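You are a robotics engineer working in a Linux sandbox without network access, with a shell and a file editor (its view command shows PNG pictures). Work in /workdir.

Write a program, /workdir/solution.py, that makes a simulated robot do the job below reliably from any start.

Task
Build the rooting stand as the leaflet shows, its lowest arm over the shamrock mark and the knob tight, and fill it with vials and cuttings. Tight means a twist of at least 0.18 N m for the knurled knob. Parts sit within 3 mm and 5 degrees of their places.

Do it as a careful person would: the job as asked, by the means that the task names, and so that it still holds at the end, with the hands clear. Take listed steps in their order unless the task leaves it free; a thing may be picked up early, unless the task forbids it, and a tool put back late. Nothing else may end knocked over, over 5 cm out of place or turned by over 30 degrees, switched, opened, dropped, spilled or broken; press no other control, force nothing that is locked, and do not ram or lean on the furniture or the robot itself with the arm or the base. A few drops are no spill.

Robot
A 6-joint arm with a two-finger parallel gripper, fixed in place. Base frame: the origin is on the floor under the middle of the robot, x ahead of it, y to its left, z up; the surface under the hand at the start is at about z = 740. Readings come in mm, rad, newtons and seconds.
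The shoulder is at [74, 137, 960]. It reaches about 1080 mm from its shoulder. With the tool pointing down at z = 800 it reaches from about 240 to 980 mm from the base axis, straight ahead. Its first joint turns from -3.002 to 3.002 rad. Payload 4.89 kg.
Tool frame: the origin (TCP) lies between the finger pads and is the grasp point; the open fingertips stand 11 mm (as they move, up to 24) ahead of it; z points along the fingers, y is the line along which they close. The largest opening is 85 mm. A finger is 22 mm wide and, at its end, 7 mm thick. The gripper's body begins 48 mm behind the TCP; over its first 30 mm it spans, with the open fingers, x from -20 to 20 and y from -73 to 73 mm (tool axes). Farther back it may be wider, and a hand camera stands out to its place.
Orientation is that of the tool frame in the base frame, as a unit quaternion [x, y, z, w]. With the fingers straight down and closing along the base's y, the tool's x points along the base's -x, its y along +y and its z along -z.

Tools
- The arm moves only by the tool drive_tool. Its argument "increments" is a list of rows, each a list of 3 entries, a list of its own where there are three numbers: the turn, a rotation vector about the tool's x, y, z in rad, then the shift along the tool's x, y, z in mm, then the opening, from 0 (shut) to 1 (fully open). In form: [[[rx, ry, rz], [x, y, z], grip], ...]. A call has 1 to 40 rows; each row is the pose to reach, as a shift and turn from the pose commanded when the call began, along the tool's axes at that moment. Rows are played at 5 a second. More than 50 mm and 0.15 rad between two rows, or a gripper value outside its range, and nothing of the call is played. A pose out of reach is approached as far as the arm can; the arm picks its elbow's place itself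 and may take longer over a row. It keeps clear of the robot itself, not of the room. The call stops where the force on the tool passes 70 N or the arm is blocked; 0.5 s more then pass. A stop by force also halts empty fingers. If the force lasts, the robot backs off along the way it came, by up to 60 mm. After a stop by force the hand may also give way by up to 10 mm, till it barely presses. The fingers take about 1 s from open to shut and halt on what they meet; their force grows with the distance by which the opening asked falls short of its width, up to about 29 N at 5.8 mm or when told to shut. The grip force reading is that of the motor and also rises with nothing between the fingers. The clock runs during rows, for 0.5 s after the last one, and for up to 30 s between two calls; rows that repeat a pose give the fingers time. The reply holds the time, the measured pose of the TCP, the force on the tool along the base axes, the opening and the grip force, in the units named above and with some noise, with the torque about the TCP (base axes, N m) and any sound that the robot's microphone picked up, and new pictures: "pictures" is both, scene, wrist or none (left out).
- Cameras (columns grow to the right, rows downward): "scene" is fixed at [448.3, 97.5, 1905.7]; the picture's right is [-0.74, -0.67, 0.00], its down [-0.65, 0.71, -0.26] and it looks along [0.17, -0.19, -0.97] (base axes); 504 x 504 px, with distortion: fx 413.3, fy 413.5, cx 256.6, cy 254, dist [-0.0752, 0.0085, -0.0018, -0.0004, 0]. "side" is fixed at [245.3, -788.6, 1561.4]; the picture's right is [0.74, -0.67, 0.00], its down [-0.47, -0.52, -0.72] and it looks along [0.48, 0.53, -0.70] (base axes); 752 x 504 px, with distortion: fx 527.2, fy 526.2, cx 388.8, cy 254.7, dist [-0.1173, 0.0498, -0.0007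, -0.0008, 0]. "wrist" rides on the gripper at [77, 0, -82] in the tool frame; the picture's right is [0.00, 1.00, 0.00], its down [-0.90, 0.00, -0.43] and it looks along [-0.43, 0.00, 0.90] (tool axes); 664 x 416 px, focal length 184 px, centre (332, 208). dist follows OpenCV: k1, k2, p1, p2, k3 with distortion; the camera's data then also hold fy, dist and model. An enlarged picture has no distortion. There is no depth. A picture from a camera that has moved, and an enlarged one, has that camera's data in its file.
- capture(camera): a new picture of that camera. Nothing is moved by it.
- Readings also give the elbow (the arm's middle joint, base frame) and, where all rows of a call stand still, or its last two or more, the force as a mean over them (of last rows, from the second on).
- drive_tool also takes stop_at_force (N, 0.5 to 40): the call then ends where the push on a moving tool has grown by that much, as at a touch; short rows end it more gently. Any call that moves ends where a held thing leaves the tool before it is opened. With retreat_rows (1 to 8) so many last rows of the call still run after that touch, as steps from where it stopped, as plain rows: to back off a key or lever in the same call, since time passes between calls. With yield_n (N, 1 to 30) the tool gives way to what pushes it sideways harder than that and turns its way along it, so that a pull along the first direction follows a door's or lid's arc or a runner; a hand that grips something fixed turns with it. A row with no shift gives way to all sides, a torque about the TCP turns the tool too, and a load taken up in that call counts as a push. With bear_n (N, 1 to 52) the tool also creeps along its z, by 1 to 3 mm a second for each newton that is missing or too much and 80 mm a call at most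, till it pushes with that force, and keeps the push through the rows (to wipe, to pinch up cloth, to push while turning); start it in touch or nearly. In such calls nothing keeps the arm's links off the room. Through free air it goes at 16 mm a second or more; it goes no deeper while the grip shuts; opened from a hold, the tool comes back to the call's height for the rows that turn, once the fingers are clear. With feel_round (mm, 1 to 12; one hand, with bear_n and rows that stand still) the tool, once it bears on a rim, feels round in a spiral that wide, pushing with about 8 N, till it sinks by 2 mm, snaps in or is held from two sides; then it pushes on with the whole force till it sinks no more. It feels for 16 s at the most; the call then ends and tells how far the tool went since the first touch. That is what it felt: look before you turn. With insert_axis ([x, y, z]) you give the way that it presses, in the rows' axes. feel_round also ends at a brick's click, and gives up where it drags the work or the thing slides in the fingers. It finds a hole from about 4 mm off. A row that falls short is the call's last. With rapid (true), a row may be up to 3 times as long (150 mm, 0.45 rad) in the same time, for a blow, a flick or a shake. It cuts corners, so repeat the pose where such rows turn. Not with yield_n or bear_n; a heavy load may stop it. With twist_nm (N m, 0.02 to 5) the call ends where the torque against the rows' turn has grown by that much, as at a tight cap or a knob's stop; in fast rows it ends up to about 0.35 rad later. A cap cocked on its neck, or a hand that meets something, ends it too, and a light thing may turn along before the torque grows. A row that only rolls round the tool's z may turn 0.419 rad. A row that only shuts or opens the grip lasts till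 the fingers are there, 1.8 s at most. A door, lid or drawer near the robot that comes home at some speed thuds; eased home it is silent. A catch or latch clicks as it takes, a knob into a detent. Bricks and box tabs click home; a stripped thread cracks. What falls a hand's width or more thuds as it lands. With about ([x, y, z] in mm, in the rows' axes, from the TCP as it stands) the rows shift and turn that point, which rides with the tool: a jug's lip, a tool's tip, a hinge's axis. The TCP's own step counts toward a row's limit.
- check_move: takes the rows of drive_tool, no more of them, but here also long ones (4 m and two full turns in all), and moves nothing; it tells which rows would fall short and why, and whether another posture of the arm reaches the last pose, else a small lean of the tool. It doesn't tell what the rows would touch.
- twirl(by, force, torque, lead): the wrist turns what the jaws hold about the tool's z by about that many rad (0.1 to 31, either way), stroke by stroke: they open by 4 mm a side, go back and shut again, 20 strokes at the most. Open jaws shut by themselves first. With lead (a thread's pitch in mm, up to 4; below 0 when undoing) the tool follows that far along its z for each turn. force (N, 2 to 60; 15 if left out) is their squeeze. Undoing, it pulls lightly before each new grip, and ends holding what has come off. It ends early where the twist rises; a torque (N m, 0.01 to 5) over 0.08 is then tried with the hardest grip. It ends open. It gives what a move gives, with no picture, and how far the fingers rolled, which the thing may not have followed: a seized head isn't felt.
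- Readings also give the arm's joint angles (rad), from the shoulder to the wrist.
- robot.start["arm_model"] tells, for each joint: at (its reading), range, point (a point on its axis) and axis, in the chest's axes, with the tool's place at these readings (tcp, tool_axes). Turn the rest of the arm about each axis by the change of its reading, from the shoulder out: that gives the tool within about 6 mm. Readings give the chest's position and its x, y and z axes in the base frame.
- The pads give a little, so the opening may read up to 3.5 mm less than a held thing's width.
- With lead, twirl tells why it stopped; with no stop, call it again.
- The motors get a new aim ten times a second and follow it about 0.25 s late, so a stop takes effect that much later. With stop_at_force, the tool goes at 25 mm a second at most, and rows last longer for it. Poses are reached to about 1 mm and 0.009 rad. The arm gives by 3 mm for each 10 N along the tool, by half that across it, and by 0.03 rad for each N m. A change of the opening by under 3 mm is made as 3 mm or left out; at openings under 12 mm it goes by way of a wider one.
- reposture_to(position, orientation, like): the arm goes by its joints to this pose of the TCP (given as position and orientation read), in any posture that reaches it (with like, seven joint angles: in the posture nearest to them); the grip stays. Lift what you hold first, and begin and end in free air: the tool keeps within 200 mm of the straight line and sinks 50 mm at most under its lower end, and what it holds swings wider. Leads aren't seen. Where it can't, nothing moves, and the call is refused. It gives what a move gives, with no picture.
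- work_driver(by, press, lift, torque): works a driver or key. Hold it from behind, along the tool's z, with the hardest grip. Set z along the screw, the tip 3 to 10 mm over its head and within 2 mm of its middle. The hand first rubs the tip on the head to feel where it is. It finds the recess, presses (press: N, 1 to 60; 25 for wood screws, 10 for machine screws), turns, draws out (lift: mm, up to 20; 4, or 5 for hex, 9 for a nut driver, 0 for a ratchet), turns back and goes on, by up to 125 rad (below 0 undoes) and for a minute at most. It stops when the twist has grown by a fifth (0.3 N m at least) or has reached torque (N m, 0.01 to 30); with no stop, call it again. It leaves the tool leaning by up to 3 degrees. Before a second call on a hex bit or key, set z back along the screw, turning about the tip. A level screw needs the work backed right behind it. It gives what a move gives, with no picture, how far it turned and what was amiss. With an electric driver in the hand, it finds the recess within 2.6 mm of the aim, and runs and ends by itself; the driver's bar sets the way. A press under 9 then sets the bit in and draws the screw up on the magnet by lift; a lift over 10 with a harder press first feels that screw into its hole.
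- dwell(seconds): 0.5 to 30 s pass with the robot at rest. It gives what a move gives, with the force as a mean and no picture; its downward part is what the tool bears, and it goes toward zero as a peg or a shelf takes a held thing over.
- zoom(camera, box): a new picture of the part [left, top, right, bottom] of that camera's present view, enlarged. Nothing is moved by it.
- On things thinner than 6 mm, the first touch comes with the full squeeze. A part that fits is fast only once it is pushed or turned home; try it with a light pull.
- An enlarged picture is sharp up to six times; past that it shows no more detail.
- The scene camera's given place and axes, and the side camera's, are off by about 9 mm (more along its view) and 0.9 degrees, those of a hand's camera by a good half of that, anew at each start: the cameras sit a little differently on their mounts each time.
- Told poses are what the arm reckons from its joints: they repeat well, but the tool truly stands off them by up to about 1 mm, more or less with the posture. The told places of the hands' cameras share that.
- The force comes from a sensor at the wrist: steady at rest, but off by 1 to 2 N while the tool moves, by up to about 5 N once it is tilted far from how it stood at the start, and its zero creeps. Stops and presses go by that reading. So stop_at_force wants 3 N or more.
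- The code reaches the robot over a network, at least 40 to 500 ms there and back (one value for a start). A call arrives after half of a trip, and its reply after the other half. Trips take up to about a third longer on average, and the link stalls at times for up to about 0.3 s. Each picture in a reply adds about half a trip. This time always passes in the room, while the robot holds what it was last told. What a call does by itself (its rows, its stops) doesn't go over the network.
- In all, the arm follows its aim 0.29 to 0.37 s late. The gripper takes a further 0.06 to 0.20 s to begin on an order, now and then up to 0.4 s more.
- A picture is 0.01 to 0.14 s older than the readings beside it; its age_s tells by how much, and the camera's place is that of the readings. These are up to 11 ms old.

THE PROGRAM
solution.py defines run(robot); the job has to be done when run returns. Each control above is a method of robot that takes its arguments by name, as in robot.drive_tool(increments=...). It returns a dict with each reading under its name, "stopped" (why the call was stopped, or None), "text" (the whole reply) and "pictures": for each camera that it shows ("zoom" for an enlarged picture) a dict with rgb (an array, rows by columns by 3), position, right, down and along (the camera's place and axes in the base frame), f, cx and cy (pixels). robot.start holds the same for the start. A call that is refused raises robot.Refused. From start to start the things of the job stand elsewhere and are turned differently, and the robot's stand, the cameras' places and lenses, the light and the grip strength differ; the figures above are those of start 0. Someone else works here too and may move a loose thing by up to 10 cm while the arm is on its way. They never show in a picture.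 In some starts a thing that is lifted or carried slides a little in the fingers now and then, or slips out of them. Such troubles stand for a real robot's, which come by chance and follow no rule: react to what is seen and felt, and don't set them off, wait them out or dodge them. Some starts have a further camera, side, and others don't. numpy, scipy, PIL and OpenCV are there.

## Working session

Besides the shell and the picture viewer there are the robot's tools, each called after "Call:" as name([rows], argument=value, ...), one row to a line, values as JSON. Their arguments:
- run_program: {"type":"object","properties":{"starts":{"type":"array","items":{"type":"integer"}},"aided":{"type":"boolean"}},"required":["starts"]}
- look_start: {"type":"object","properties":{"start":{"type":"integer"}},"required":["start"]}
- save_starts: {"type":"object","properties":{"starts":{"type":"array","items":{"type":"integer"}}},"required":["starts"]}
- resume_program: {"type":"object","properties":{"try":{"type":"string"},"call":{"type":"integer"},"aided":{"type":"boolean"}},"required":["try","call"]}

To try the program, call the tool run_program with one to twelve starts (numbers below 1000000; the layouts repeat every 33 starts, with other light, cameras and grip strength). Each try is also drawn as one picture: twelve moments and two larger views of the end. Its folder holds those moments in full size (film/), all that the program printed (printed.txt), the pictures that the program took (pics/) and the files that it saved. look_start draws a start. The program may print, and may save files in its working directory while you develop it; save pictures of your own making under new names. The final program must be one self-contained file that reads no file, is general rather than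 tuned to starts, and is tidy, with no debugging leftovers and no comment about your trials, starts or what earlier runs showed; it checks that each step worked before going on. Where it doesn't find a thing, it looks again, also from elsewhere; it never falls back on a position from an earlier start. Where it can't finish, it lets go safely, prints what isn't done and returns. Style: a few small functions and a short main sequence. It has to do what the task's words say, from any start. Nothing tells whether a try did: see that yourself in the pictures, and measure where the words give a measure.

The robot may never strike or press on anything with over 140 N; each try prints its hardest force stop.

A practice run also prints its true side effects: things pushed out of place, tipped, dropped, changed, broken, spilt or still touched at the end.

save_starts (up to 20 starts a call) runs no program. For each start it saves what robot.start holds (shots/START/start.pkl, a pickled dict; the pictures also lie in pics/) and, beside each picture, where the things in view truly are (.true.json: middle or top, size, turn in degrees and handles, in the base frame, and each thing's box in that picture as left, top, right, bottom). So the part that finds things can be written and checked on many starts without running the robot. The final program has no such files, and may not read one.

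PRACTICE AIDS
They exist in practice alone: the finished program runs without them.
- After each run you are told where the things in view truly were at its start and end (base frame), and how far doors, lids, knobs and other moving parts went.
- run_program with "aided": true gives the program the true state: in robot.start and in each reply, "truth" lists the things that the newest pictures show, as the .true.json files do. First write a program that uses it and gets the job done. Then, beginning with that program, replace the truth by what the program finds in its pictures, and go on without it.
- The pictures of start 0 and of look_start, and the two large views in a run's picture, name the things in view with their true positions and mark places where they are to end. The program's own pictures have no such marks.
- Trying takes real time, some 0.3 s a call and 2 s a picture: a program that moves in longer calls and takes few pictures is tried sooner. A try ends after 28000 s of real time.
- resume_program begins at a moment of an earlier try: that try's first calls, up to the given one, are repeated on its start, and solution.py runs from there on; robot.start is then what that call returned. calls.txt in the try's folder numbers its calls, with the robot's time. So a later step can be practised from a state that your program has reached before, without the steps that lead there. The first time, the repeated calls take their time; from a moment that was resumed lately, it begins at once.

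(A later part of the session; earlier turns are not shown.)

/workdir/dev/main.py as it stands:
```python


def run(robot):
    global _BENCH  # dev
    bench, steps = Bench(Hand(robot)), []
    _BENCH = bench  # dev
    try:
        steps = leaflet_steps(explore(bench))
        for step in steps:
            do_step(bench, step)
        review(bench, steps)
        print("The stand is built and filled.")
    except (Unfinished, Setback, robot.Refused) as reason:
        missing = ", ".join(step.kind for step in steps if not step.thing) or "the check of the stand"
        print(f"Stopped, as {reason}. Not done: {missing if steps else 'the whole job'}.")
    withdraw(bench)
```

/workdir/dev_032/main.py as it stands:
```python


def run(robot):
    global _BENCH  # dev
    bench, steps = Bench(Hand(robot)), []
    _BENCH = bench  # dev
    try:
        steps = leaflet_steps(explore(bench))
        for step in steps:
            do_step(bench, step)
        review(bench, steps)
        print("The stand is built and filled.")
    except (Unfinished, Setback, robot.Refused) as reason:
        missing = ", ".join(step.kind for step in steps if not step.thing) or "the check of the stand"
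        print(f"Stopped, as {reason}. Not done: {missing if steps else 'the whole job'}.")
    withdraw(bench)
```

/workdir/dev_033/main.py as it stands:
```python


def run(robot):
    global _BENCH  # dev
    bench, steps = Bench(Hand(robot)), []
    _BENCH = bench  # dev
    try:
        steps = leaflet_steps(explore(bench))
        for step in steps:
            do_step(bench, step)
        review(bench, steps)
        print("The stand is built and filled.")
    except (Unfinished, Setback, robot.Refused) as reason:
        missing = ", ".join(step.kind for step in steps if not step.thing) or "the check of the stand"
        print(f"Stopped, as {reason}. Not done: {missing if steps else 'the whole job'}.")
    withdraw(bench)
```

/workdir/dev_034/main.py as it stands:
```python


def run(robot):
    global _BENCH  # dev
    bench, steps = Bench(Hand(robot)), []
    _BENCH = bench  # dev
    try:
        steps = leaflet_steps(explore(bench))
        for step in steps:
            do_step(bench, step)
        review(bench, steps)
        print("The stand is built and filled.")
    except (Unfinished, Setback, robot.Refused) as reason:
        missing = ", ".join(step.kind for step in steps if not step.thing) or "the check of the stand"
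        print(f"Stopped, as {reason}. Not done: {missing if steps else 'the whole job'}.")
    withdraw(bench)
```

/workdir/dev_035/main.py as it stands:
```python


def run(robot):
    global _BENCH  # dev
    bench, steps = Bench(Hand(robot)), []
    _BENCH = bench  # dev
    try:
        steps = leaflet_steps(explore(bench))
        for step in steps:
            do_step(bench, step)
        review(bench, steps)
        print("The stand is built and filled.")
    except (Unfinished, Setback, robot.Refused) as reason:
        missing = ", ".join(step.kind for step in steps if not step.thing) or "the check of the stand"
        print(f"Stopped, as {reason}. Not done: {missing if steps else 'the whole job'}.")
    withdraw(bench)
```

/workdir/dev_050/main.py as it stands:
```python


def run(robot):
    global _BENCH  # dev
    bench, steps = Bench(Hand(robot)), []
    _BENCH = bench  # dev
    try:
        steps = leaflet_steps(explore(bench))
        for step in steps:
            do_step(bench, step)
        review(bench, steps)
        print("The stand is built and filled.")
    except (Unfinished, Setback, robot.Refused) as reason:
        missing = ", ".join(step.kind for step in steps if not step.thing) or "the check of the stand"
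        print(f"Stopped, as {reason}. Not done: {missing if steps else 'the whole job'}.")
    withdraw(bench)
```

Call:
run_program(starts=[106,116,134,139,143,144,145,146,147,148,149,151])

```text
start 106: the program ran to its end; ended at 1279 s after 553 calls; force stops 0; side effects: none; picture: runs/064_start106/film.png
truly, at the start (base frame, mm): marble foot middle [310.0, 432.0, 838.0], turned -74.0 degrees; foot collar middle [473.0, 651.0, 746.0], turned 151.0 degrees; long sleeve middle [73.0, 591.0, 760.0], turned 179.0 degrees; oak arm middle [40.0, 729.0, 746.0], turned 137.0 degrees; spacer ring middle [528.0, 612.0, 748.0], turned -177.0 degrees; oak arm middle [213.0, 684.0, 746.0], turned -8.0 degrees; spacer ring middle [333.0, 882.0, 748.0], turned 75.0 degrees; oak arm middle [371.0, 786.0, 746.0], turned -61.0 degrees; spacer ring middle [327.0, 650.0, 748.0], turned -101.0 degrees; oak arm middle [189.0, 926.0, 746.0], turned -92.0 degrees; top washer middle [385.0, 570.0, 744.0], turned -106.0 degrees; blue vial middle [481.0, 487.0, 776.0], turned -49.0 degrees; spider plantlet middle [890.0, 257.0, 753.0], turned -126.0 degrees; blue vial middle [473.0, 210.0, 776.0], turned -106.0 degrees; purple cutting middle [484.0, 408.0, 757.0], turned 160.0 degrees; blue vial middle [548.0, 501.0, 776.0], turned 149.0 degrees
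truly, at the end (base frame, mm): marble foot middle [310.0, 432.0, 838.0], turned -75.0 degrees; foot collar middle [310.0, 433.0, 772.0], turned 160.0 degrees; long sleeve middle [310.0, 432.0, 798.0], turned 156.0 degrees; oak arm middle [321.0, 396.0, 852.0], turned -75.0 degrees; spacer ring middle [310.0, 432.0, 894.0], turned -169.0 degrees; oak arm middle [274.0, 423.0, 824.0], turned -165.0 degrees; spacer ring middle [311.0, 432.0, 838.0], turned 52.0 degrees; oak arm middle [346.0, 443.0, 880.0], turned 16.0 degrees; spacer ring middle [310.0, 433.0, 866.0], turned -108.0 degrees; oak arm middle [300.0, 469.0, 908.0], turned 105.0 degrees; top washer middle [311.0, 432.0, 918.0], turned -125.0 degrees; blue vial middle [291.0, 505.0, 890.0], turned -26.0 degrees; spider plantlet middle [380.0, 451.0, 914.0], turned 62.0 degrees; blue vial middle [239.0, 413.0, 806.0], turned -157.0 degrees; purple cutting middle [291.0, 507.0, 942.0], turned 70.0 degrees; blue vial middle [383.0, 453.0, 862.0], turned 147.0 degrees
twist 0.27 5
The stand is built and filled.

start 116: the program ran to its end; ended at 1251 s after 539 calls; force stops 0; side effects: none; picture: runs/064_start116/film.png
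truly, at the start (base frame, mm): marble foot middle [437.0, 496.0, 838.0], turned -38.0 degrees; foot collar middle [82.0, 629.0, 746.0], turned -48.0 degrees; long sleeve middle [307.0, 785.0, 760.0], turned -62.0 degrees; oak arm middle [277.0, 412.0, 746.0], turned 31.0 degrees; spacer ring middle [283.0, 661.0, 748.0], turned -145.0 degrees; oak arm middle [245.0, 521.0, 746.0], turned -148.0 degrees; spacer ring middle [311.0, 865.0, 748.0], turned 131.0 degrees; oak arm middle [202.0, 806.0, 746.0], turned 80.0 degrees; spacer ring middle [125.0, 713.0, 748.0], turned 98.0 degrees; oak arm middle [402.0, 894.0, 746.0], turned 150.0 degrees; top washer middle [342.0, 641.0, 744.0], turned 166.0 degrees; blue vial middle [488.0, 614.0, 776.0], turned 77.0 degrees; spider plantlet middle [537.0, 341.0, 756.0], turned 85.0 degrees; blue vial middle [849.0, 227.0, 776.0], turned 115.0 degrees; purple cutting middle [454.0, 94.0, 757.0], turned -33.0 degrees; blue vial middle [597.0, 403.0, 776.0], turned -111.0 degrees
truly, at the end (base frame, mm): marble foot middle [437.0, 495.0, 838.0], turned -38.0 degrees; foot collar middle [437.0, 495.0, 772.0], turned -70.0 degrees; long sleeve middle [437.0, 495.0, 798.0], turned -66.0 degrees; oak arm middle [466.0, 472.0, 852.0], turned -38.0 degrees; spacer ring middle [438.0, 495.0, 866.0], turned -140.0 degrees; oak arm middle [414.0, 466.0, 824.0], turned -128.0 degrees; spacer ring middle [438.0, 495.0, 894.0], turned 105.0 degrees; oak arm middle [460.0, 525.0, 880.0], turned 52.0 degrees; spacer ring middle [438.0, 496.0, 838.0], turned 105.0 degrees; oak arm middle [408.0, 518.0, 908.0], turned 142.0 degrees; top washer middle [437.0, 495.0, 918.0], turned 149.0 degrees; blue vial middle [378.0, 541.0, 890.0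], turned 79.0 degrees; spider plantlet middle [391.0, 433.0, 858.0], turned 119.0 degrees; blue vial middle [391.0, 436.0, 806.0], turned 177.0 degrees; purple cutting middle [375.0, 539.0, 942.0], turned -167.0 degrees; blue vial middle [496.0, 449.0, 834.0], turned -82.0 degrees
twist 0.32 5
The stand is built and filled.

start 134: the program ran to its end; ended at 1356 s after 546 calls; force stops 0; side effects: none; picture: runs/064_start134/film.png
truly, at the start (base frame, mm): marble foot middle [428.0, 19.0, 838.0], turned 81.0 degrees; foot collar middle [459.0, 218.0, 746.0], turned 21.0 degrees; long sleeve middle [778.0, 168.0, 760.0], turned 93.0 degrees; oak arm middle [547.0, 422.0, 746.0], turned -91.0 degrees; spacer ring middle [694.0, 108.0, 748.0], turned 58.0 degrees; oak arm middle [612.0, 450.0, 746.0], turned -87.0 degrees; spacer ring middle [639.0, 193.0, 748.0], turned 4.0 degrees; oak arm middle [447.0, 370.0, 746.0], turned 113.0 degrees; spacer ring middle [808.0, 444.0, 748.0], turned -91.0 degrees; oak arm middle [723.0, 329.0, 746.0], turned 64.0 degrees; top washer middle [639.0, 143.0, 744.0], turned 178.0 degrees; blue vial middle [737.0, -438.0, 776.0], turned -9.0 degrees; spider plantlet middle [864.0, -446.0, 753.0], turned 113.0 degrees; blue vial middle [441.0, -396.0, 776.0], turned 66.0 degrees; purple cutting middle [533.0, 70.0, 753.0], turned 41.0 degrees; blue vial middle [734.0, -60.0, 776.0], turned 130.0 degrees
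truly, at the end (base frame, mm): marble foot middle [427.0, 18.0, 838.0], turned 80.0 degrees; foot collar middle [428.0, 17.0, 772.0], turned 39.0 degrees; long sleeve middle [428.0, 17.0, 798.0], turned 129.0 degrees; oak arm middle [433.0, 54.0, 852.0], turned 81.0 degrees; spacer ring middle [427.0, 18.0, 838.0], turned 87.0 degrees; oak arm middle [464.0, 11.0, 824.0], turned -10.0 degrees; spacer ring middle [428.0, 17.0, 866.0], turned 3.0 degrees; oak arm middle [421.0, -19.0, 908.0], turned -99.0 degrees; spacer ring middle [428.0, 17.0, 894.0], turned -58.0 degrees; oak arm middle [390.0, 23.0, 880.0], turned 171.0 degrees; top washer middle [427.0, 17.0, 918.0], turned 167.0 degrees; blue vial middle [440.0, 91.0, 834.0], turned 26.0 degrees; spider plantlet middle [353.0, 32.0, 914.0], turned -46.0 degrees; blue vial middle [501.0, 5.0, 806.0], turned -55.0 degrees; purple cutting middle [415.0, -54.0, 942.0], turned 73.0 degrees; blue vial middle [354.0, 29.0, 862.0], turned -45.0 degrees
twist 0.27 3
18 purple the grip is not free after all
The stand is built and filled.

start 139: the program ran to its end; ended at 1271 s after 533 calls; force stops 0; side effects: none; picture: runs/064_start139/film.png
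truly, at the start (base frame, mm): marble foot middle [310.0, 432.0, 838.0], turned -74.0 degrees; foot collar middle [473.0, 651.0, 746.0], turned 151.0 degrees; long sleeve middle [73.0, 591.0, 760.0], turned 179.0 degrees; oak arm middle [40.0, 729.0, 746.0], turned 137.0 degrees; spacer ring middle [528.0, 612.0, 748.0], turned -177.0 degrees; oak arm middle [213.0, 684.0, 746.0], turned -8.0 degrees; spacer ring middle [333.0, 882.0, 748.0], turned 75.0 degrees; oak arm middle [371.0, 786.0, 746.0], turned -61.0 degrees; spacer ring middle [327.0, 650.0, 748.0], turned -101.0 degrees; oak arm middle [189.0, 926.0, 746.0], turned -92.0 degrees; top washer middle [385.0, 570.0, 744.0], turned -106.0 degrees; blue vial middle [481.0, 487.0, 776.0], turned -49.0 degrees; spider plantlet middle [890.0, 257.0, 753.0], turned -126.0 degrees; blue vial middle [473.0, 210.0, 776.0], turned -106.0 degrees; purple cutting middle [484.0, 408.0, 757.0], turned 160.0 degrees; blue vial middle [548.0, 501.0, 776.0], turned 149.0 degrees
truly, at the end (base frame, mm): marble foot middle [311.0, 432.0, 838.0], turned -73.0 degrees; foot collar middle [310.0, 432.0, 772.0], turned 171.0 degrees; long sleeve middle [311.0, 432.0, 798.0], turned 156.0 degrees; oak arm middle [322.0, 396.0, 852.0], turned -73.0 degrees; spacer ring middle [311.0, 432.0, 894.0], turned -167.0 degrees; oak arm middle [275.0, 421.0, 824.0], turned -163.0 degrees; spacer ring middle [311.0, 432.0, 838.0], turned 51.0 degrees; oak arm middle [347.0, 443.0, 880.0], turned 16.0 degrees; spacer ring middle [311.0, 433.0, 866.0], turned -86.0 degrees; oak arm middle [300.0, 468.0, 908.0], turned 106.0 degrees; top washer middle [310.0, 432.0, 918.0], turned -104.0 degrees; blue vial middle [383.0, 454.0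, 862.0], turned -32.0 degrees; spider plantlet middle [381.0, 453.0, 914.0], turned 69.0 degrees; blue vial middle [333.0, 361.0, 834.0], turned -75.0 degrees; purple cutting middle [290.0, 508.0, 942.0], turned 71.0 degrees; blue vial middle [290.0, 505.0, 890.0], turned 130.0 degrees
twist 0.27 6
The stand is built and filled.

start 143: the program ran to its end; ended at 1201 s after 524 calls; force stops 0; side effects: none; picture: runs/064_start143/film.png
truly, at the start (base frame, mm): marble foot middle [352.0, 667.0, 838.0], turned 147.0 degrees; foot collar middle [-39.0, 589.0, 746.0], turned 16.0 degrees; long sleeve middle [174.0, 543.0, 760.0], turned -55.0 degrees; oak arm middle [-57.0, 767.0, 746.0], turned -48.0 degrees; spacer ring middle [267.0, 505.0, 748.0], turned 65.0 degrees; oak arm middle [116.0, 659.0, 746.0], turned -64.0 degrees; spacer ring middle [287.0, 559.0, 748.0], turned 121.0 degrees; oak arm middle [24.0, 927.0, 746.0], turned 44.0 degrees; spacer ring middle [126.0, 775.0, 748.0], turned -129.0 degrees; oak arm middle [231.0, 929.0, 746.0], turned -155.0 degrees; top washer middle [164.0, 864.0, 744.0], turned 59.0 degrees; blue vial middle [700.0, 323.0, 776.0], turned 90.0 degrees; spider plantlet middle [260.0, 460.0, 756.0], turned -88.0 degrees; blue vial middle [438.0, 506.0, 776.0], turned 117.0 degrees; purple cutting middle [670.0, 270.0, 753.0], turned -58.0 degrees; blue vial middle [253.0, 291.0, 776.0], turned -90.0 degrees
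truly, at the end (base frame, mm): marble foot middle [352.0, 667.0, 838.0], turned 147.0 degrees; foot collar middle [351.0, 667.0, 772.0], turned -15.0 degrees; long sleeve middle [352.0, 667.0, 798.0], turned -163.0 degrees; oak arm middle [332.0, 636.0, 880.0], turned -123.0 degrees; spacer ring middle [352.0, 667.0, 866.0], turned 160.0 degrees; oak arm middle [372.0, 699.0, 824.0], turned 57.0 degrees; spacer ring middle [352.0, 668.0, 894.0], turned 132.0 degrees; oak arm middle [320.0, 688.0, 852.0], turned 147.0 degrees; spacer ring middle [351.0, 667.0, 838.0], turned -147.0 degrees; oak arm middle [383.0, 647.0, 908.0], turned -33.0 degrees; top washer middle [351.0, 668.0, 918.0], turned 37.0 degrees; blue vial middle [392.0, 730.0, 806.0], turned 131.0 degrees; spider plantlet middle [394.0, 733.0, 858.0], turned -92.0 degrees; blue vial middle [288.0, 708.0, 834.0], turned 140.0 degrees; purple cutting middle [291.0, 708.0, 886.0], turned -14.0 degrees; blue vial middle [415.0, 628.0, 890.0], turned -88.0 degrees
twist 0.26 4
The stand is built and filled.

start 144: the program ran to its end; ended at 1441 s after 617 calls; force stops 0; side effects: none; picture: runs/064_start144/film.png
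truly, at the start (base frame, mm): marble foot middle [635.0, 230.0, 838.0], turned -90.0 degrees; foot collar middle [478.0, 289.0, 746.0], turned 166.0 degrees; long sleeve middle [681.0, 350.0, 760.0], turned -73.0 degrees; oak arm middle [352.0, 525.0, 746.0], turned 107.0 degrees; spacer ring middle [598.0, 447.0, 748.0], turned -61.0 degrees; oak arm middle [725.0, 466.0, 746.0], turned 3.0 degrees; spacer ring middle [848.0, 489.0, 748.0], turned -152.0 degrees; oak arm middle [575.0, 678.0, 746.0], turned 168.0 degrees; spacer ring middle [573.0, 536.0, 748.0], turned 157.0 degrees; oak arm middle [926.0, 550.0, 746.0], turned 5.0 degrees; top washer middle [726.0, 695.0, 744.0], turned -21.0 degrees; blue vial middle [415.0, 121.0, 776.0], turned -118.0 degrees; spider plantlet middle [764.0, 105.0, 753.0], turned -99.0 degrees; blue vial middle [766.0, 191.0, 776.0], turned 145.0 degrees; purple cutting middle [567.0, -189.0, 756.0], turned 89.0 degrees; blue vial middle [528.0, -220.0, 776.0], turned 46.0 degrees
truly, at the end (base frame, mm): marble foot middle [635.0, 230.0, 838.0], turned -89.0 degrees; foot collar middle [635.0, 230.0, 772.0], turned 139.0 degrees; long sleeve middle [636.0, 229.0, 798.0], turned -84.0 degrees; oak arm middle [598.0, 229.0, 824.0], turned -179.0 degrees; spacer ring middle [635.0, 230.0, 838.0], turned -82.0 degrees; oak arm middle [673.0, 230.0, 880.0], turned 1.0 degrees; spacer ring middle [636.0, 229.0, 894.0], turned -162.0 degrees; oak arm middle [636.0, 192.0, 852.0], turned -89.0 degrees; spacer ring middle [635.0, 230.0, 866.0], turned 132.0 degrees; oak arm middle [635.0, 267.0, 908.0], turned 90.0 degrees; top washer middle [635.0, 230.0, 918.0], turned -48.0 degrees; blue vial middle [635.0, 304.0, 890.0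], turned -122.0 degrees; spider plantlet middle [708.0, 232.0, 914.0], turned -11.0 degrees; blue vial middle [710.0, 230.0, 862.0], turned -164.0 degrees; purple cutting middle [640.0, 156.0, 886.0], turned 33.0 degrees; blue vial middle [638.0, 155.0, 834.0], turned 107.0 degrees
twist 0.28 4
The stand is built and filled.

start 145: the program ran to its end; ended at 1324 s after 583 calls; force stops 0; side effects: none; picture: runs/064_start145/film.png
truly, at the start (base frame, mm): marble foot middle [388.0, 520.0, 838.0], turned -51.0 degrees; foot collar middle [372.0, 356.0, 746.0], turned -41.0 degrees; long sleeve middle [473.0, 632.0, 760.0], turned -48.0 degrees; oak arm middle [200.0, 546.0, 746.0], turned -134.0 degrees; spacer ring middle [296.0, 684.0, 748.0], turned 12.0 degrees; oak arm middle [59.0, 733.0, 746.0], turned -48.0 degrees; spacer ring middle [359.0, 904.0, 748.0], turned 41.0 degrees; oak arm middle [168.0, 757.0, 746.0], turned -23.0 degrees; spacer ring middle [307.0, 801.0, 748.0], turned -149.0 degrees; oak arm middle [208.0, 870.0, 746.0], turned 143.0 degrees; top washer middle [429.0, 669.0, 744.0], turned -89.0 degrees; blue vial middle [386.0, 271.0, 776.0], turned 44.0 degrees; spider plantlet middle [490.0, 215.0, 753.0], turned 5.0 degrees; blue vial middle [688.0, 455.0, 776.0], turned -29.0 degrees; purple cutting middle [804.0, 587.0, 757.0], turned 172.0 degrees; blue vial middle [353.0, 228.0, 776.0], turned -47.0 degrees
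truly, at the end (base frame, mm): marble foot middle [388.0, 520.0, 838.0], turned -51.0 degrees; foot collar middle [389.0, 520.0, 772.0], turned -35.0 degrees; long sleeve middle [388.0, 520.0, 798.0], turned -38.0 degrees; oak arm middle [359.0, 496.0, 824.0], turned -141.0 degrees; spacer ring middle [389.0, 520.0, 838.0], turned 34.0 degrees; oak arm middle [412.0, 491.0, 852.0], turned -51.0 degrees; spacer ring middle [389.0, 520.0, 894.0], turned 27.0 degrees; oak arm middle [417.0, 543.0, 880.0], turned 39.0 degrees; spacer ring middle [388.0, 520.0, 866.0], turned -164.0 degrees; oak arm middle [365.0, 549.0, 908.0], turned 128.0 degrees; top washer middle [388.0, 519.0, 918.0], turned -97.0 degrees; blue vial middle [330.0, 473.0, 806.0], turned -75.0 degrees; spider plantlet middle [332.0, 475.0, 858.0], turned -99.0 degrees; blue vial middle [436.0, 462.0, 834.0], turned -28.0 degrees; purple cutting middle [339.0, 577.0, 942.0], turned -171.0 degrees; blue vial middle [342.0, 578.0, 890.0], turned -47.0 degrees
twist 0.31 6
The stand is built and filled.

start 146: the program ran to its end; ended at 235 s after 100 calls; force stops 0; side effects: none; picture: runs/064_start146/film.png
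truly, at the start (base frame, mm): marble foot middle [735.0, -323.0, 838.0], turned -126.0 degrees; foot collar middle [648.0, -157.0, 746.0], turned -54.0 degrees; long sleeve middle [903.0, 104.0, 760.0], turned -61.0 degrees; oak arm middle [736.0, -76.0, 746.0], turned -122.0 degrees; spacer ring middle [916.0, -214.0, 748.0], turned -149.0 degrees; oak arm middle [870.0, 6.0, 746.0], turned 122.0 degrees; spacer ring middle [784.0, 84.0, 748.0], turned -38.0 degrees; oak arm middle [977.0, -84.0, 746.0], turned 175.0 degrees; spacer ring middle [546.0, -69.0, 748.0], turned -67.0 degrees; oak arm middle [1087.0, -296.0, 746.0], turned -45.0 degrees; top washer middle [798.0, -196.0, 744.0], turned 180.0 degrees; blue vial middle [573.0, -566.0, 776.0], turned -146.0 degrees; spider plantlet middle [435.0, -418.0, 773.0], turned 62.0 degrees; blue vial middle [362.0, -589.0, 776.0], turned 73.0 degrees; purple cutting middle [277.0, -413.0, 757.0], turned -50.0 degrees; blue vial middle [628.0, -228.0, 776.0], turned -134.0 degrees
truly, at the end (base frame, mm): marble foot middle [735.0, -323.0, 838.0], turned -126.0 degrees; foot collar middle [736.0, -323.0, 772.0], turned 169.0 degrees; long sleeve middle [736.0, -323.0, 798.0], turned -77.0 degrees; oak arm middle [688.0, -86.0, 746.0], turned 120.0 degrees; spacer ring middle [916.0, -214.0, 748.0], turned -149.0 degrees; oak arm middle [870.0, 6.0, 746.0], turned 122.0 degrees; spacer ring middle [784.0, 84.0, 748.0], turned -38.0 degrees; oak arm middle [977.0, -84.0, 746.0], turned 175.0 degrees; spacer ring middle [546.0, -69.0, 748.0], turned -67.0 degrees; oak arm middle [1087.0, -296.0, 746.0], turned -45.0 degrees; top washer middle [798.0, -196.0, 744.0], turned 180.0 degrees; blue vial middle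 [573.0, -566.0, 776.0], turned -146.0 degrees; spider plantlet middle [435.0, -418.0, 773.0], turned 62.0 degrees; blue vial middle [362.0, -589.0, 776.0], turned 73.0 degrees; purple cutting middle [277.0, -413.0, 757.0], turned -50.0 degrees; blue vial middle [628.0, -228.0, 776.0], turned -134.0 degrees
2 arm there is no place to look from
2 arm there is no place to look from
2 arm there is no place to look from
2 arm there is no place to look from
2 arm there is no place to look from
2 arm there is no place to look from
2 arm there is no place to look from
2 arm there is no place to look from
2 arm there is no place to look from
2 arm there is no place to look from
2 arm there is no place to look from
2 arm there is no place to look from
2 arm there is no place to look from
2 arm there is no place to look from
2 arm there is no place to look from
2 arm there is no place to look from
2 arm there is no place to look from
2 arm there is no place to look from
2 arm there is no place to look from
2 arm there is no place to look from
Stopped, as arm: there is no place to look from. Not done: arm, spacer, arm, spacer, arm, spacer, arm, washer, knob, vial, vial, vial, vial, spider, purple, spider, purple.

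start 147: the program ran to its end; ended at 1525 s after 655 calls; force stops 0; side effects: none; picture: runs/064_start147/film.png
truly, at the start (base frame, mm): marble foot middle [617.0, 104.0, 838.0], turned -88.0 degrees; foot collar middle [493.0, 93.0, 746.0], turned -37.0 degrees; long sleeve middle [583.0, 395.0, 760.0], turned -138.0 degrees; oak arm middle [466.0, 244.0, 746.0], turned 100.0 degrees; spacer ring middle [652.0, 564.0, 748.0], turned -118.0 degrees; oak arm middle [588.0, 286.0, 746.0], turned 3.0 degrees; spacer ring middle [371.0, 245.0, 748.0], turned 172.0 degrees; oak arm middle [953.0, 421.0, 746.0], turned 63.0 degrees; spacer ring middle [733.0, 116.0, 748.0], turned -94.0 degrees; oak arm middle [786.0, 476.0, 746.0], turned -161.0 degrees; top washer middle [579.0, 454.0, 744.0], turned 96.0 degrees; blue vial middle [838.0, -166.0, 776.0], turned 148.0 degrees; spider plantlet middle [326.0, -61.0, 753.0], turned 99.0 degrees; blue vial middle [410.0, -249.0, 776.0], turned 63.0 degrees; purple cutting middle [732.0, 75.0, 756.0], turned 29.0 degrees; blue vial middle [763.0, -344.0, 776.0], turned 134.0 degrees
truly, at the end (base frame, mm): marble foot middle [617.0, 104.0, 838.0], turned -88.0 degrees; foot collar middle [618.0, 104.0, 772.0], turned -10.0 degrees; long sleeve middle [618.0, 104.0, 798.0], turned -130.0 degrees; oak arm middle [619.0, 66.0, 852.0], turned -88.0 degrees; spacer ring middle [617.0, 103.0, 838.0], turned -112.0 degrees; oak arm middle [579.0, 103.0, 824.0], turned -178.0 degrees; spacer ring middle [617.0, 103.0, 866.0], turned 173.0 degrees; oak arm middle [616.0, 141.0, 908.0], turned 92.0 degrees; spacer ring middle [616.0, 104.0, 894.0], turned -96.0 degrees; oak arm middle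 [654.0, 106.0, 880.0], turned 2.0 degrees; top washer middle [617.0, 103.0, 918.0], turned 65.0 degrees; blue vial middle [692.0, 106.0, 862.0], turned 90.0 degrees; spider plantlet middle [690.0, 107.0, 914.0], turned 4.0 degrees; blue vial middle [542.0, 102.0, 806.0], turned 24.0 degrees; purple cutting middle [615.0, 176.0, 942.0], turned -91.0 degrees; blue vial middle [621.0, 29.0, 834.0], turned 149.0 degrees
2 arm things are not where they were
twist 0.28 5
18 purple things are not where they were
18 purple the grip is not free after all
The stand is built and filled.

start 148: the program ran to its end; ended at 1415 s after 568 calls; force stops 0; side effects: none; picture: runs/064_start148/film.png
truly, at the start (base frame, mm): marble foot middle [421.0, 553.0, 838.0], turned -40.0 degrees; foot collar middle [137.0, 792.0, 746.0], turned 40.0 degrees; long sleeve middle [493.0, 663.0, 760.0], turned 108.0 degrees; oak arm middle [228.0, 979.0, 746.0], turned -83.0 degrees; spacer ring middle [263.0, 626.0, 748.0], turned -38.0 degrees; oak arm middle [62.0, 910.0, 746.0], turned 3.0 degrees; spacer ring middle [242.0, 532.0, 748.0], turned -56.0 degrees; oak arm middle [324.0, 723.0, 746.0], turned 44.0 degrees; spacer ring middle [160.0, 567.0, 748.0], turned 7.0 degrees; oak arm middle [296.0, 839.0, 746.0], turned -155.0 degrees; top washer middle [215.0, 666.0, 744.0], turned 35.0 degrees; blue vial middle [314.0, 497.0, 776.0], turned -61.0 degrees; spider plantlet middle [464.0, 291.0, 753.0], turned -51.0 degrees; blue vial middle [263.0, 360.0, 776.0], turned -92.0 degrees; purple cutting middle [731.0, 530.0, 757.0], turned -63.0 degrees; blue vial middle [728.0, 486.0, 776.0], turned -115.0 degrees
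truly, at the end (base frame, mm): marble foot middle [421.0, 553.0, 838.0], turned -40.0 degrees; foot collar middle [421.0, 553.0, 772.0], turned 141.0 degrees; long sleeve middle [421.0, 553.0, 798.0], turned 103.0 degrees; oak arm middle [397.0, 524.0, 824.0], turned -130.0 degrees; spacer ring middle [421.0, 553.0, 838.0], turned -41.0 degrees; oak arm middle [393.0, 577.0, 908.0], turned 139.0 degrees; spacer ring middle [421.0, 553.0, 866.0], turned -62.0 degrees; oak arm middle [445.0, 582.0, 880.0], turned 49.0 degrees; spacer ring middle [421.0, 553.0, 894.0], turned -14.0 degrees; oak arm middle [450.0, 529.0, 852.0], turned -40.0 degrees; top washer middle [421.0, 553.0, 918.0], turned 131.0 degrees; blue vial middle [470.0, 611.0, 862.0], turned -37.0 degrees; spider plantlet middle [375.0, 498.0, 858.0], turned -94.0 degrees; blue vial middle [374.0, 495.0, 806.0], turned 125.0 degrees; purple cutting middle [482.0, 503.0, 886.0], turned -51.0 degrees; blue vial middle [479.0, 505.0, 834.0], turned -76.0 degrees
0 collar it slipped out
2 arm things are not where they were
twist 0.28 7
18 purple things are not where they were
The stand is built and filled.

start 149: the program ran to its end; ended at 1360 s after 599 calls; force stops 0; side effects: none; picture: runs/064_start149/film.png
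truly, at the start (base frame, mm): marble foot middle [437.0, 496.0, 838.0], turned -38.0 degrees; foot collar middle [82.0, 629.0, 746.0], turned -48.0 degrees; long sleeve middle [307.0, 785.0, 760.0], turned -62.0 degrees; oak arm middle [277.0, 412.0, 746.0], turned 31.0 degrees; spacer ring middle [283.0, 661.0, 748.0], turned -145.0 degrees; oak arm middle [245.0, 521.0, 746.0], turned -148.0 degrees; spacer ring middle [311.0, 865.0, 748.0], turned 131.0 degrees; oak arm middle [202.0, 806.0, 746.0], turned 80.0 degrees; spacer ring middle [125.0, 713.0, 748.0], turned 98.0 degrees; oak arm middle [402.0, 894.0, 746.0], turned 150.0 degrees; top washer middle [342.0, 641.0, 744.0], turned 166.0 degrees; blue vial middle [488.0, 614.0, 776.0], turned 77.0 degrees; spider plantlet middle [537.0, 341.0, 756.0], turned 85.0 degrees; blue vial middle [849.0, 227.0, 776.0], turned 115.0 degrees; purple cutting middle [454.0, 94.0, 757.0], turned -33.0 degrees; blue vial middle [597.0, 403.0, 776.0], turned -111.0 degrees
truly, at the end (base frame, mm): marble foot middle [437.0, 496.0, 838.0], turned -38.0 degrees; foot collar middle [437.0, 496.0, 772.0], turned -75.0 degrees; long sleeve middle [437.0, 495.0, 798.0], turned -8.0 degrees; oak arm middle [466.0, 472.0, 852.0], turned -38.0 degrees; spacer ring middle [437.0, 496.0, 838.0], turned -173.0 degrees; oak arm middle [413.0, 466.0, 824.0], turned -128.0 degrees; spacer ring middle [437.0, 496.0, 894.0], turned 102.0 degrees; oak arm middle [460.0, 525.0, 880.0], turned 51.0 degrees; spacer ring middle [437.0, 496.0, 866.0], turned 109.0 degrees; oak arm middle [408.0, 520.0, 908.0], turned 141.0 degrees; top washer middle [437.0, 496.0, 918.0], turned -150.0 degrees; blue vial middle [378.0, 543.0, 890.0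], turned 75.0 degrees; spider plantlet middle [390.0, 435.0, 858.0], turned 117.0 degrees; blue vial middle [390.0, 438.0, 806.0], turned 147.0 degrees; purple cutting middle [375.0, 542.0, 942.0], turned -171.0 degrees; blue vial middle [496.0, 449.0, 834.0], turned -157.0 degrees
1 sleeve things are not where they were
twist 0.27 8
The stand is built and filled.

start 151: the program ran to its end; ended at 1390 s after 569 calls; force stops 0; side effects: none; picture: runs/064_start151/film.png
truly, at the start (base frame, mm): marble foot middle [662.0, -449.0, 838.0], turned 3.0 degrees; foot collar middle [804.0, -218.0, 746.0], turned -139.0 degrees; long sleeve middle [767.0, -140.0, 760.0], turned 79.0 degrees; oak arm middle [586.0, -94.0, 746.0], turned -158.0 degrees; spacer ring middle [724.0, 5.0, 748.0], turned 168.0 degrees; oak arm middle [856.0, -89.0, 746.0], turned -59.0 degrees; spacer ring middle [705.0, -258.0, 748.0], turned -87.0 degrees; oak arm middle [1020.0, -312.0, 746.0], turned -99.0 degrees; spacer ring middle [874.0, -263.0, 748.0], turned 54.0 degrees; oak arm middle [954.0, -213.0, 746.0], turned -124.0 degrees; top washer middle [678.0, -199.0, 744.0], turned -36.0 degrees; blue vial middle [502.0, -332.0, 776.0], turned 74.0 degrees; spider plantlet middle [431.0, -468.0, 753.0], turned 145.0 degrees; blue vial middle [541.0, -771.0, 776.0], turned -17.0 degrees; purple cutting middle [217.0, -491.0, 757.0], turned -22.0 degrees; blue vial middle [304.0, -713.0, 776.0], turned 166.0 degrees
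truly, at the end (base frame, mm): marble foot middle [662.0, -449.0, 838.0], turned 3.0 degrees; foot collar middle [661.0, -449.0, 772.0], turned -171.0 degrees; long sleeve middle [662.0, -449.0, 798.0], turned 64.0 degrees; oak arm middle [699.0, -447.0, 852.0], turned 3.0 degrees; spacer ring middle [662.0, -449.0, 838.0], turned 169.0 degrees; oak arm middle [664.0, -487.0, 824.0], turned -87.0 degrees; spacer ring middle [663.0, -449.0, 894.0], turned -98.0 degrees; oak arm middle [625.0, -451.0, 908.0], turned -178.0 degrees; spacer ring middle [662.0, -449.0, 866.0], turned 34.0 degrees; oak arm middle [660.0, -411.0, 880.0], turned 93.0 degrees; top washer middle [662.0, -449.0, 918.0], turned -67.0 degrees; blue vial middle [658.0, -375.0, 862.0], turned 10.0 degrees; spider plantlet middle [667.0, -521.0, 858.0], turned -76.0 degrees; blue vial middle [587.0, -453.0, 890.0], turned -9.0 degrees; purple cutting middle [737.0, -443.0, 886.0], turned 76.0 degrees; blue vial middle [666.0, -524.0, 806.0], turned 120.0 degrees
twist 0.26 8
The stand is built and filled.
```

```bash
cd /workdir; grep -v "view " runs/064_start146/trace.txt | sed -n '/STEP 2/,$p' | head -70; ls runs/064_start146; wc -l dev/p*.py dev/main.py
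```

```text
 503 STEP 2 arm 0
 503 choice arm [736.0, -77.0, 746.0] cost 1.34 grip 0.36 place 0.85 tilt 27 at [-6.0, 0.0, 27.0]
 506   play 23 [729.40 10.70 965.80] miss [-1.2, -0.53, 0.52] [-0.02, -0.04, 0.43] F [-0.5, 0.1, 0.5] T [-0.02 -0.08 0.02] w 49.50 0.00 t 198.60  
 507   play 9 [719.00 82.30 855.00] miss [0.65, -0.2, 0.26] [-0.13, -0.15, -0.12] F [0.1, 1.0, -0.2] T [-0.14 0.04 0.04] w 49.50 0.00 t 201.20  
 508 homing 0.85 True [0.06, 0.42, -0.05] []
 509   play 9 [771.20 -22.50 807.40] miss [-0.28, -0.39, -0.86] [0.4, -0.07, 0.05] F [0.2, 1.0, 0.1] T [-0.14 0.04 0.03] w 49.50 0.00 t 204.00  
 510 homing 0.89 True [0.43, 0.19, -0.32] []
 511   play 3 [766.60 -28.80 793.30] miss [0.27, 0.56, 0.04] [-0.07, 0.09, -0.2] F [0.1, 1.0, -0.3] T [-0.13 0.04 0.04] w 49.50 0.00 t 205.60  
 512   play 8 5 [760.30 -41.10 766.90] miss [0.56, -0.76, -0.19] [-0.07, 0.09, -0.2] F [0.5, 1.1, 0.1] T [-0.14 0.08 0.03] w 49.50 0.10 t 208.00  
 513   play 3 [760.30 -41.10 767.00] miss [0.05, 0.0, -0.09] [-0.04, -0.15, -0.01] F [0.5, 0.8, -0.2] T [-0.10 0.10 0.01] w 35.10 40.80 t 209.90  
 514   play 3 [760.30 -41.10 767.00] miss [0.0, 0.0, 0.0] [0.0, 0.0, 0.0] F [0.4, 1.0, 0.0] T [-0.13 0.07 0.02] w 35.10 41.20 t 211.30  
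 517   play 10 12 [760.20 -40.70 811.60] miss [-0.44, 0.3, 0.23] [-0.0, 0.0, -0.0] F [0.2, 0.9, -0.5] T [-0.13 0.05 0.01] w 35.10 41.20 t 214.10  
 517 load 0.84 0.84 [0.17, -0.71, 0.53] [-0.16, 0.01, 0.36]
 517 SETBACK there is no place to look from
 517 STEP 2 arm 1
 517 SETBACK there is no place to look from
 517 STEP 2 arm 2
 517 SETBACK there is no place to look from
 517 STEP 2 arm 3
 518 SETBACK there is no place to look from
 518 STEP 2 arm 4
 518 SETBACK there is no place to look from
 518 STEP 2 arm 5
 518 SETBACK there is no place to look from
 518 STEP 2 arm 6
 518 SETBACK there is no place to look from
 518 STEP 2 arm 7
 518 SETBACK there is no place to look from
 518 STEP 2 arm 8
 518 SETBACK there is no place to look from
 518 STEP 2 arm 9
 518 SETBACK there is no place to look from
 518 STEP 2 arm 10
 518 SETBACK there is no place to look from
 518 STEP 2 arm 11
 518 SETBACK there is no place to look from
 518 STEP 2 arm 12
 519 SETBACK there is no place to look from
 519 STEP 2 arm 13
 519 SETBACK there is no place to look from
 519 STEP 2 arm 14
 519 SETBACK there is no place to look from
 519 STEP 2 arm 15
 519 SETBACK there is no place to look from
 519 STEP 2 arm 16
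 519 SETBACK there is no place to look from
 519 STEP 2 arm 17
 519 SETBACK there is no place to look from
 519 STEP 2 arm 18
 519 SETBACK there is no place to look from
 519 STEP 2 arm 19
 519 SETBACK there is no place to look from
 520 put down arm [706.48, -119.35, 739.44] 0.08
 526   play 21 [708.50 -124.10 813.10] miss [0.62, -0.59, -0.4] [-0.11, -0.14, 0.23] F [-1.8, -1.1, 1.8] T [-0.02 -0.31 -0.10] w 35.10 41.10 t 222.00  
 530   play 20 4 [709.60 -123.70 766.90] miss [5.32, 0.6, -10.12] [-0.09, -0.13, 0.13] F [-2.1, -1.0, 2.6] T [0.00 -0.37 -0.15] w 35.10 40.70 t 226.30 stopped in row 18: the force on the tool changed by as much as was asked; the commanded pose now lies on the row's line, as far along as the tool got 
 531   play 3 [709.60 -123.70 766.90] miss [0.0, -0.0, 0.0] [0.0, 0.0, -0.0] F [-2.3, -1.0, 1.7] T [0.00 -0.34 -0.12] w 49.50 0.00 t 228.00  
 532   play 3 [709.60 -123.70 766.90] miss [0.0, -0.0, 0.0] [0.0, 0.0, -0.0] F [-2.3, -1.3, 1.8] T [0.04 -0.34 -0.14] w 49.50 0.00 t 229.40  
 532   play 7 [719.50 -141.30 807.30] miss [0.2, -0.19, -0.16] [-0.0, -0.0, 0.0] F [-2.3, -1.2, 1.6] T [0.03 -0.34 -0.14] w 49.50 0.00 t 231.60  
 534   play 14 [490.50 -213.90 1159.40] miss [-0.49, -0.26, 0.04] [0.14, 0.09, -0.04] F [-0.4, 0.4, 0.4] T [-0.04 -0.05 -0.01] w 49.50 0.20 t 235.20  
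calls.txt
film
film.png
pics
printed.txt
solution.py
trace.txt
views0.pkl
   18 dev/p0_dev.py
  120 dev/p1_geom.py
  131 dev/p2_shapes.py
  231 dev/p3_see.py
  206 dev/p4_find.py
  289 dev/p5_hand.py
  204 dev/p6_bench.py
  162 dev/p7_plan.py
  312 dev/p8_act.py
   51 dev/p9_job.py
   16 dev/main.py
 1740 total
```

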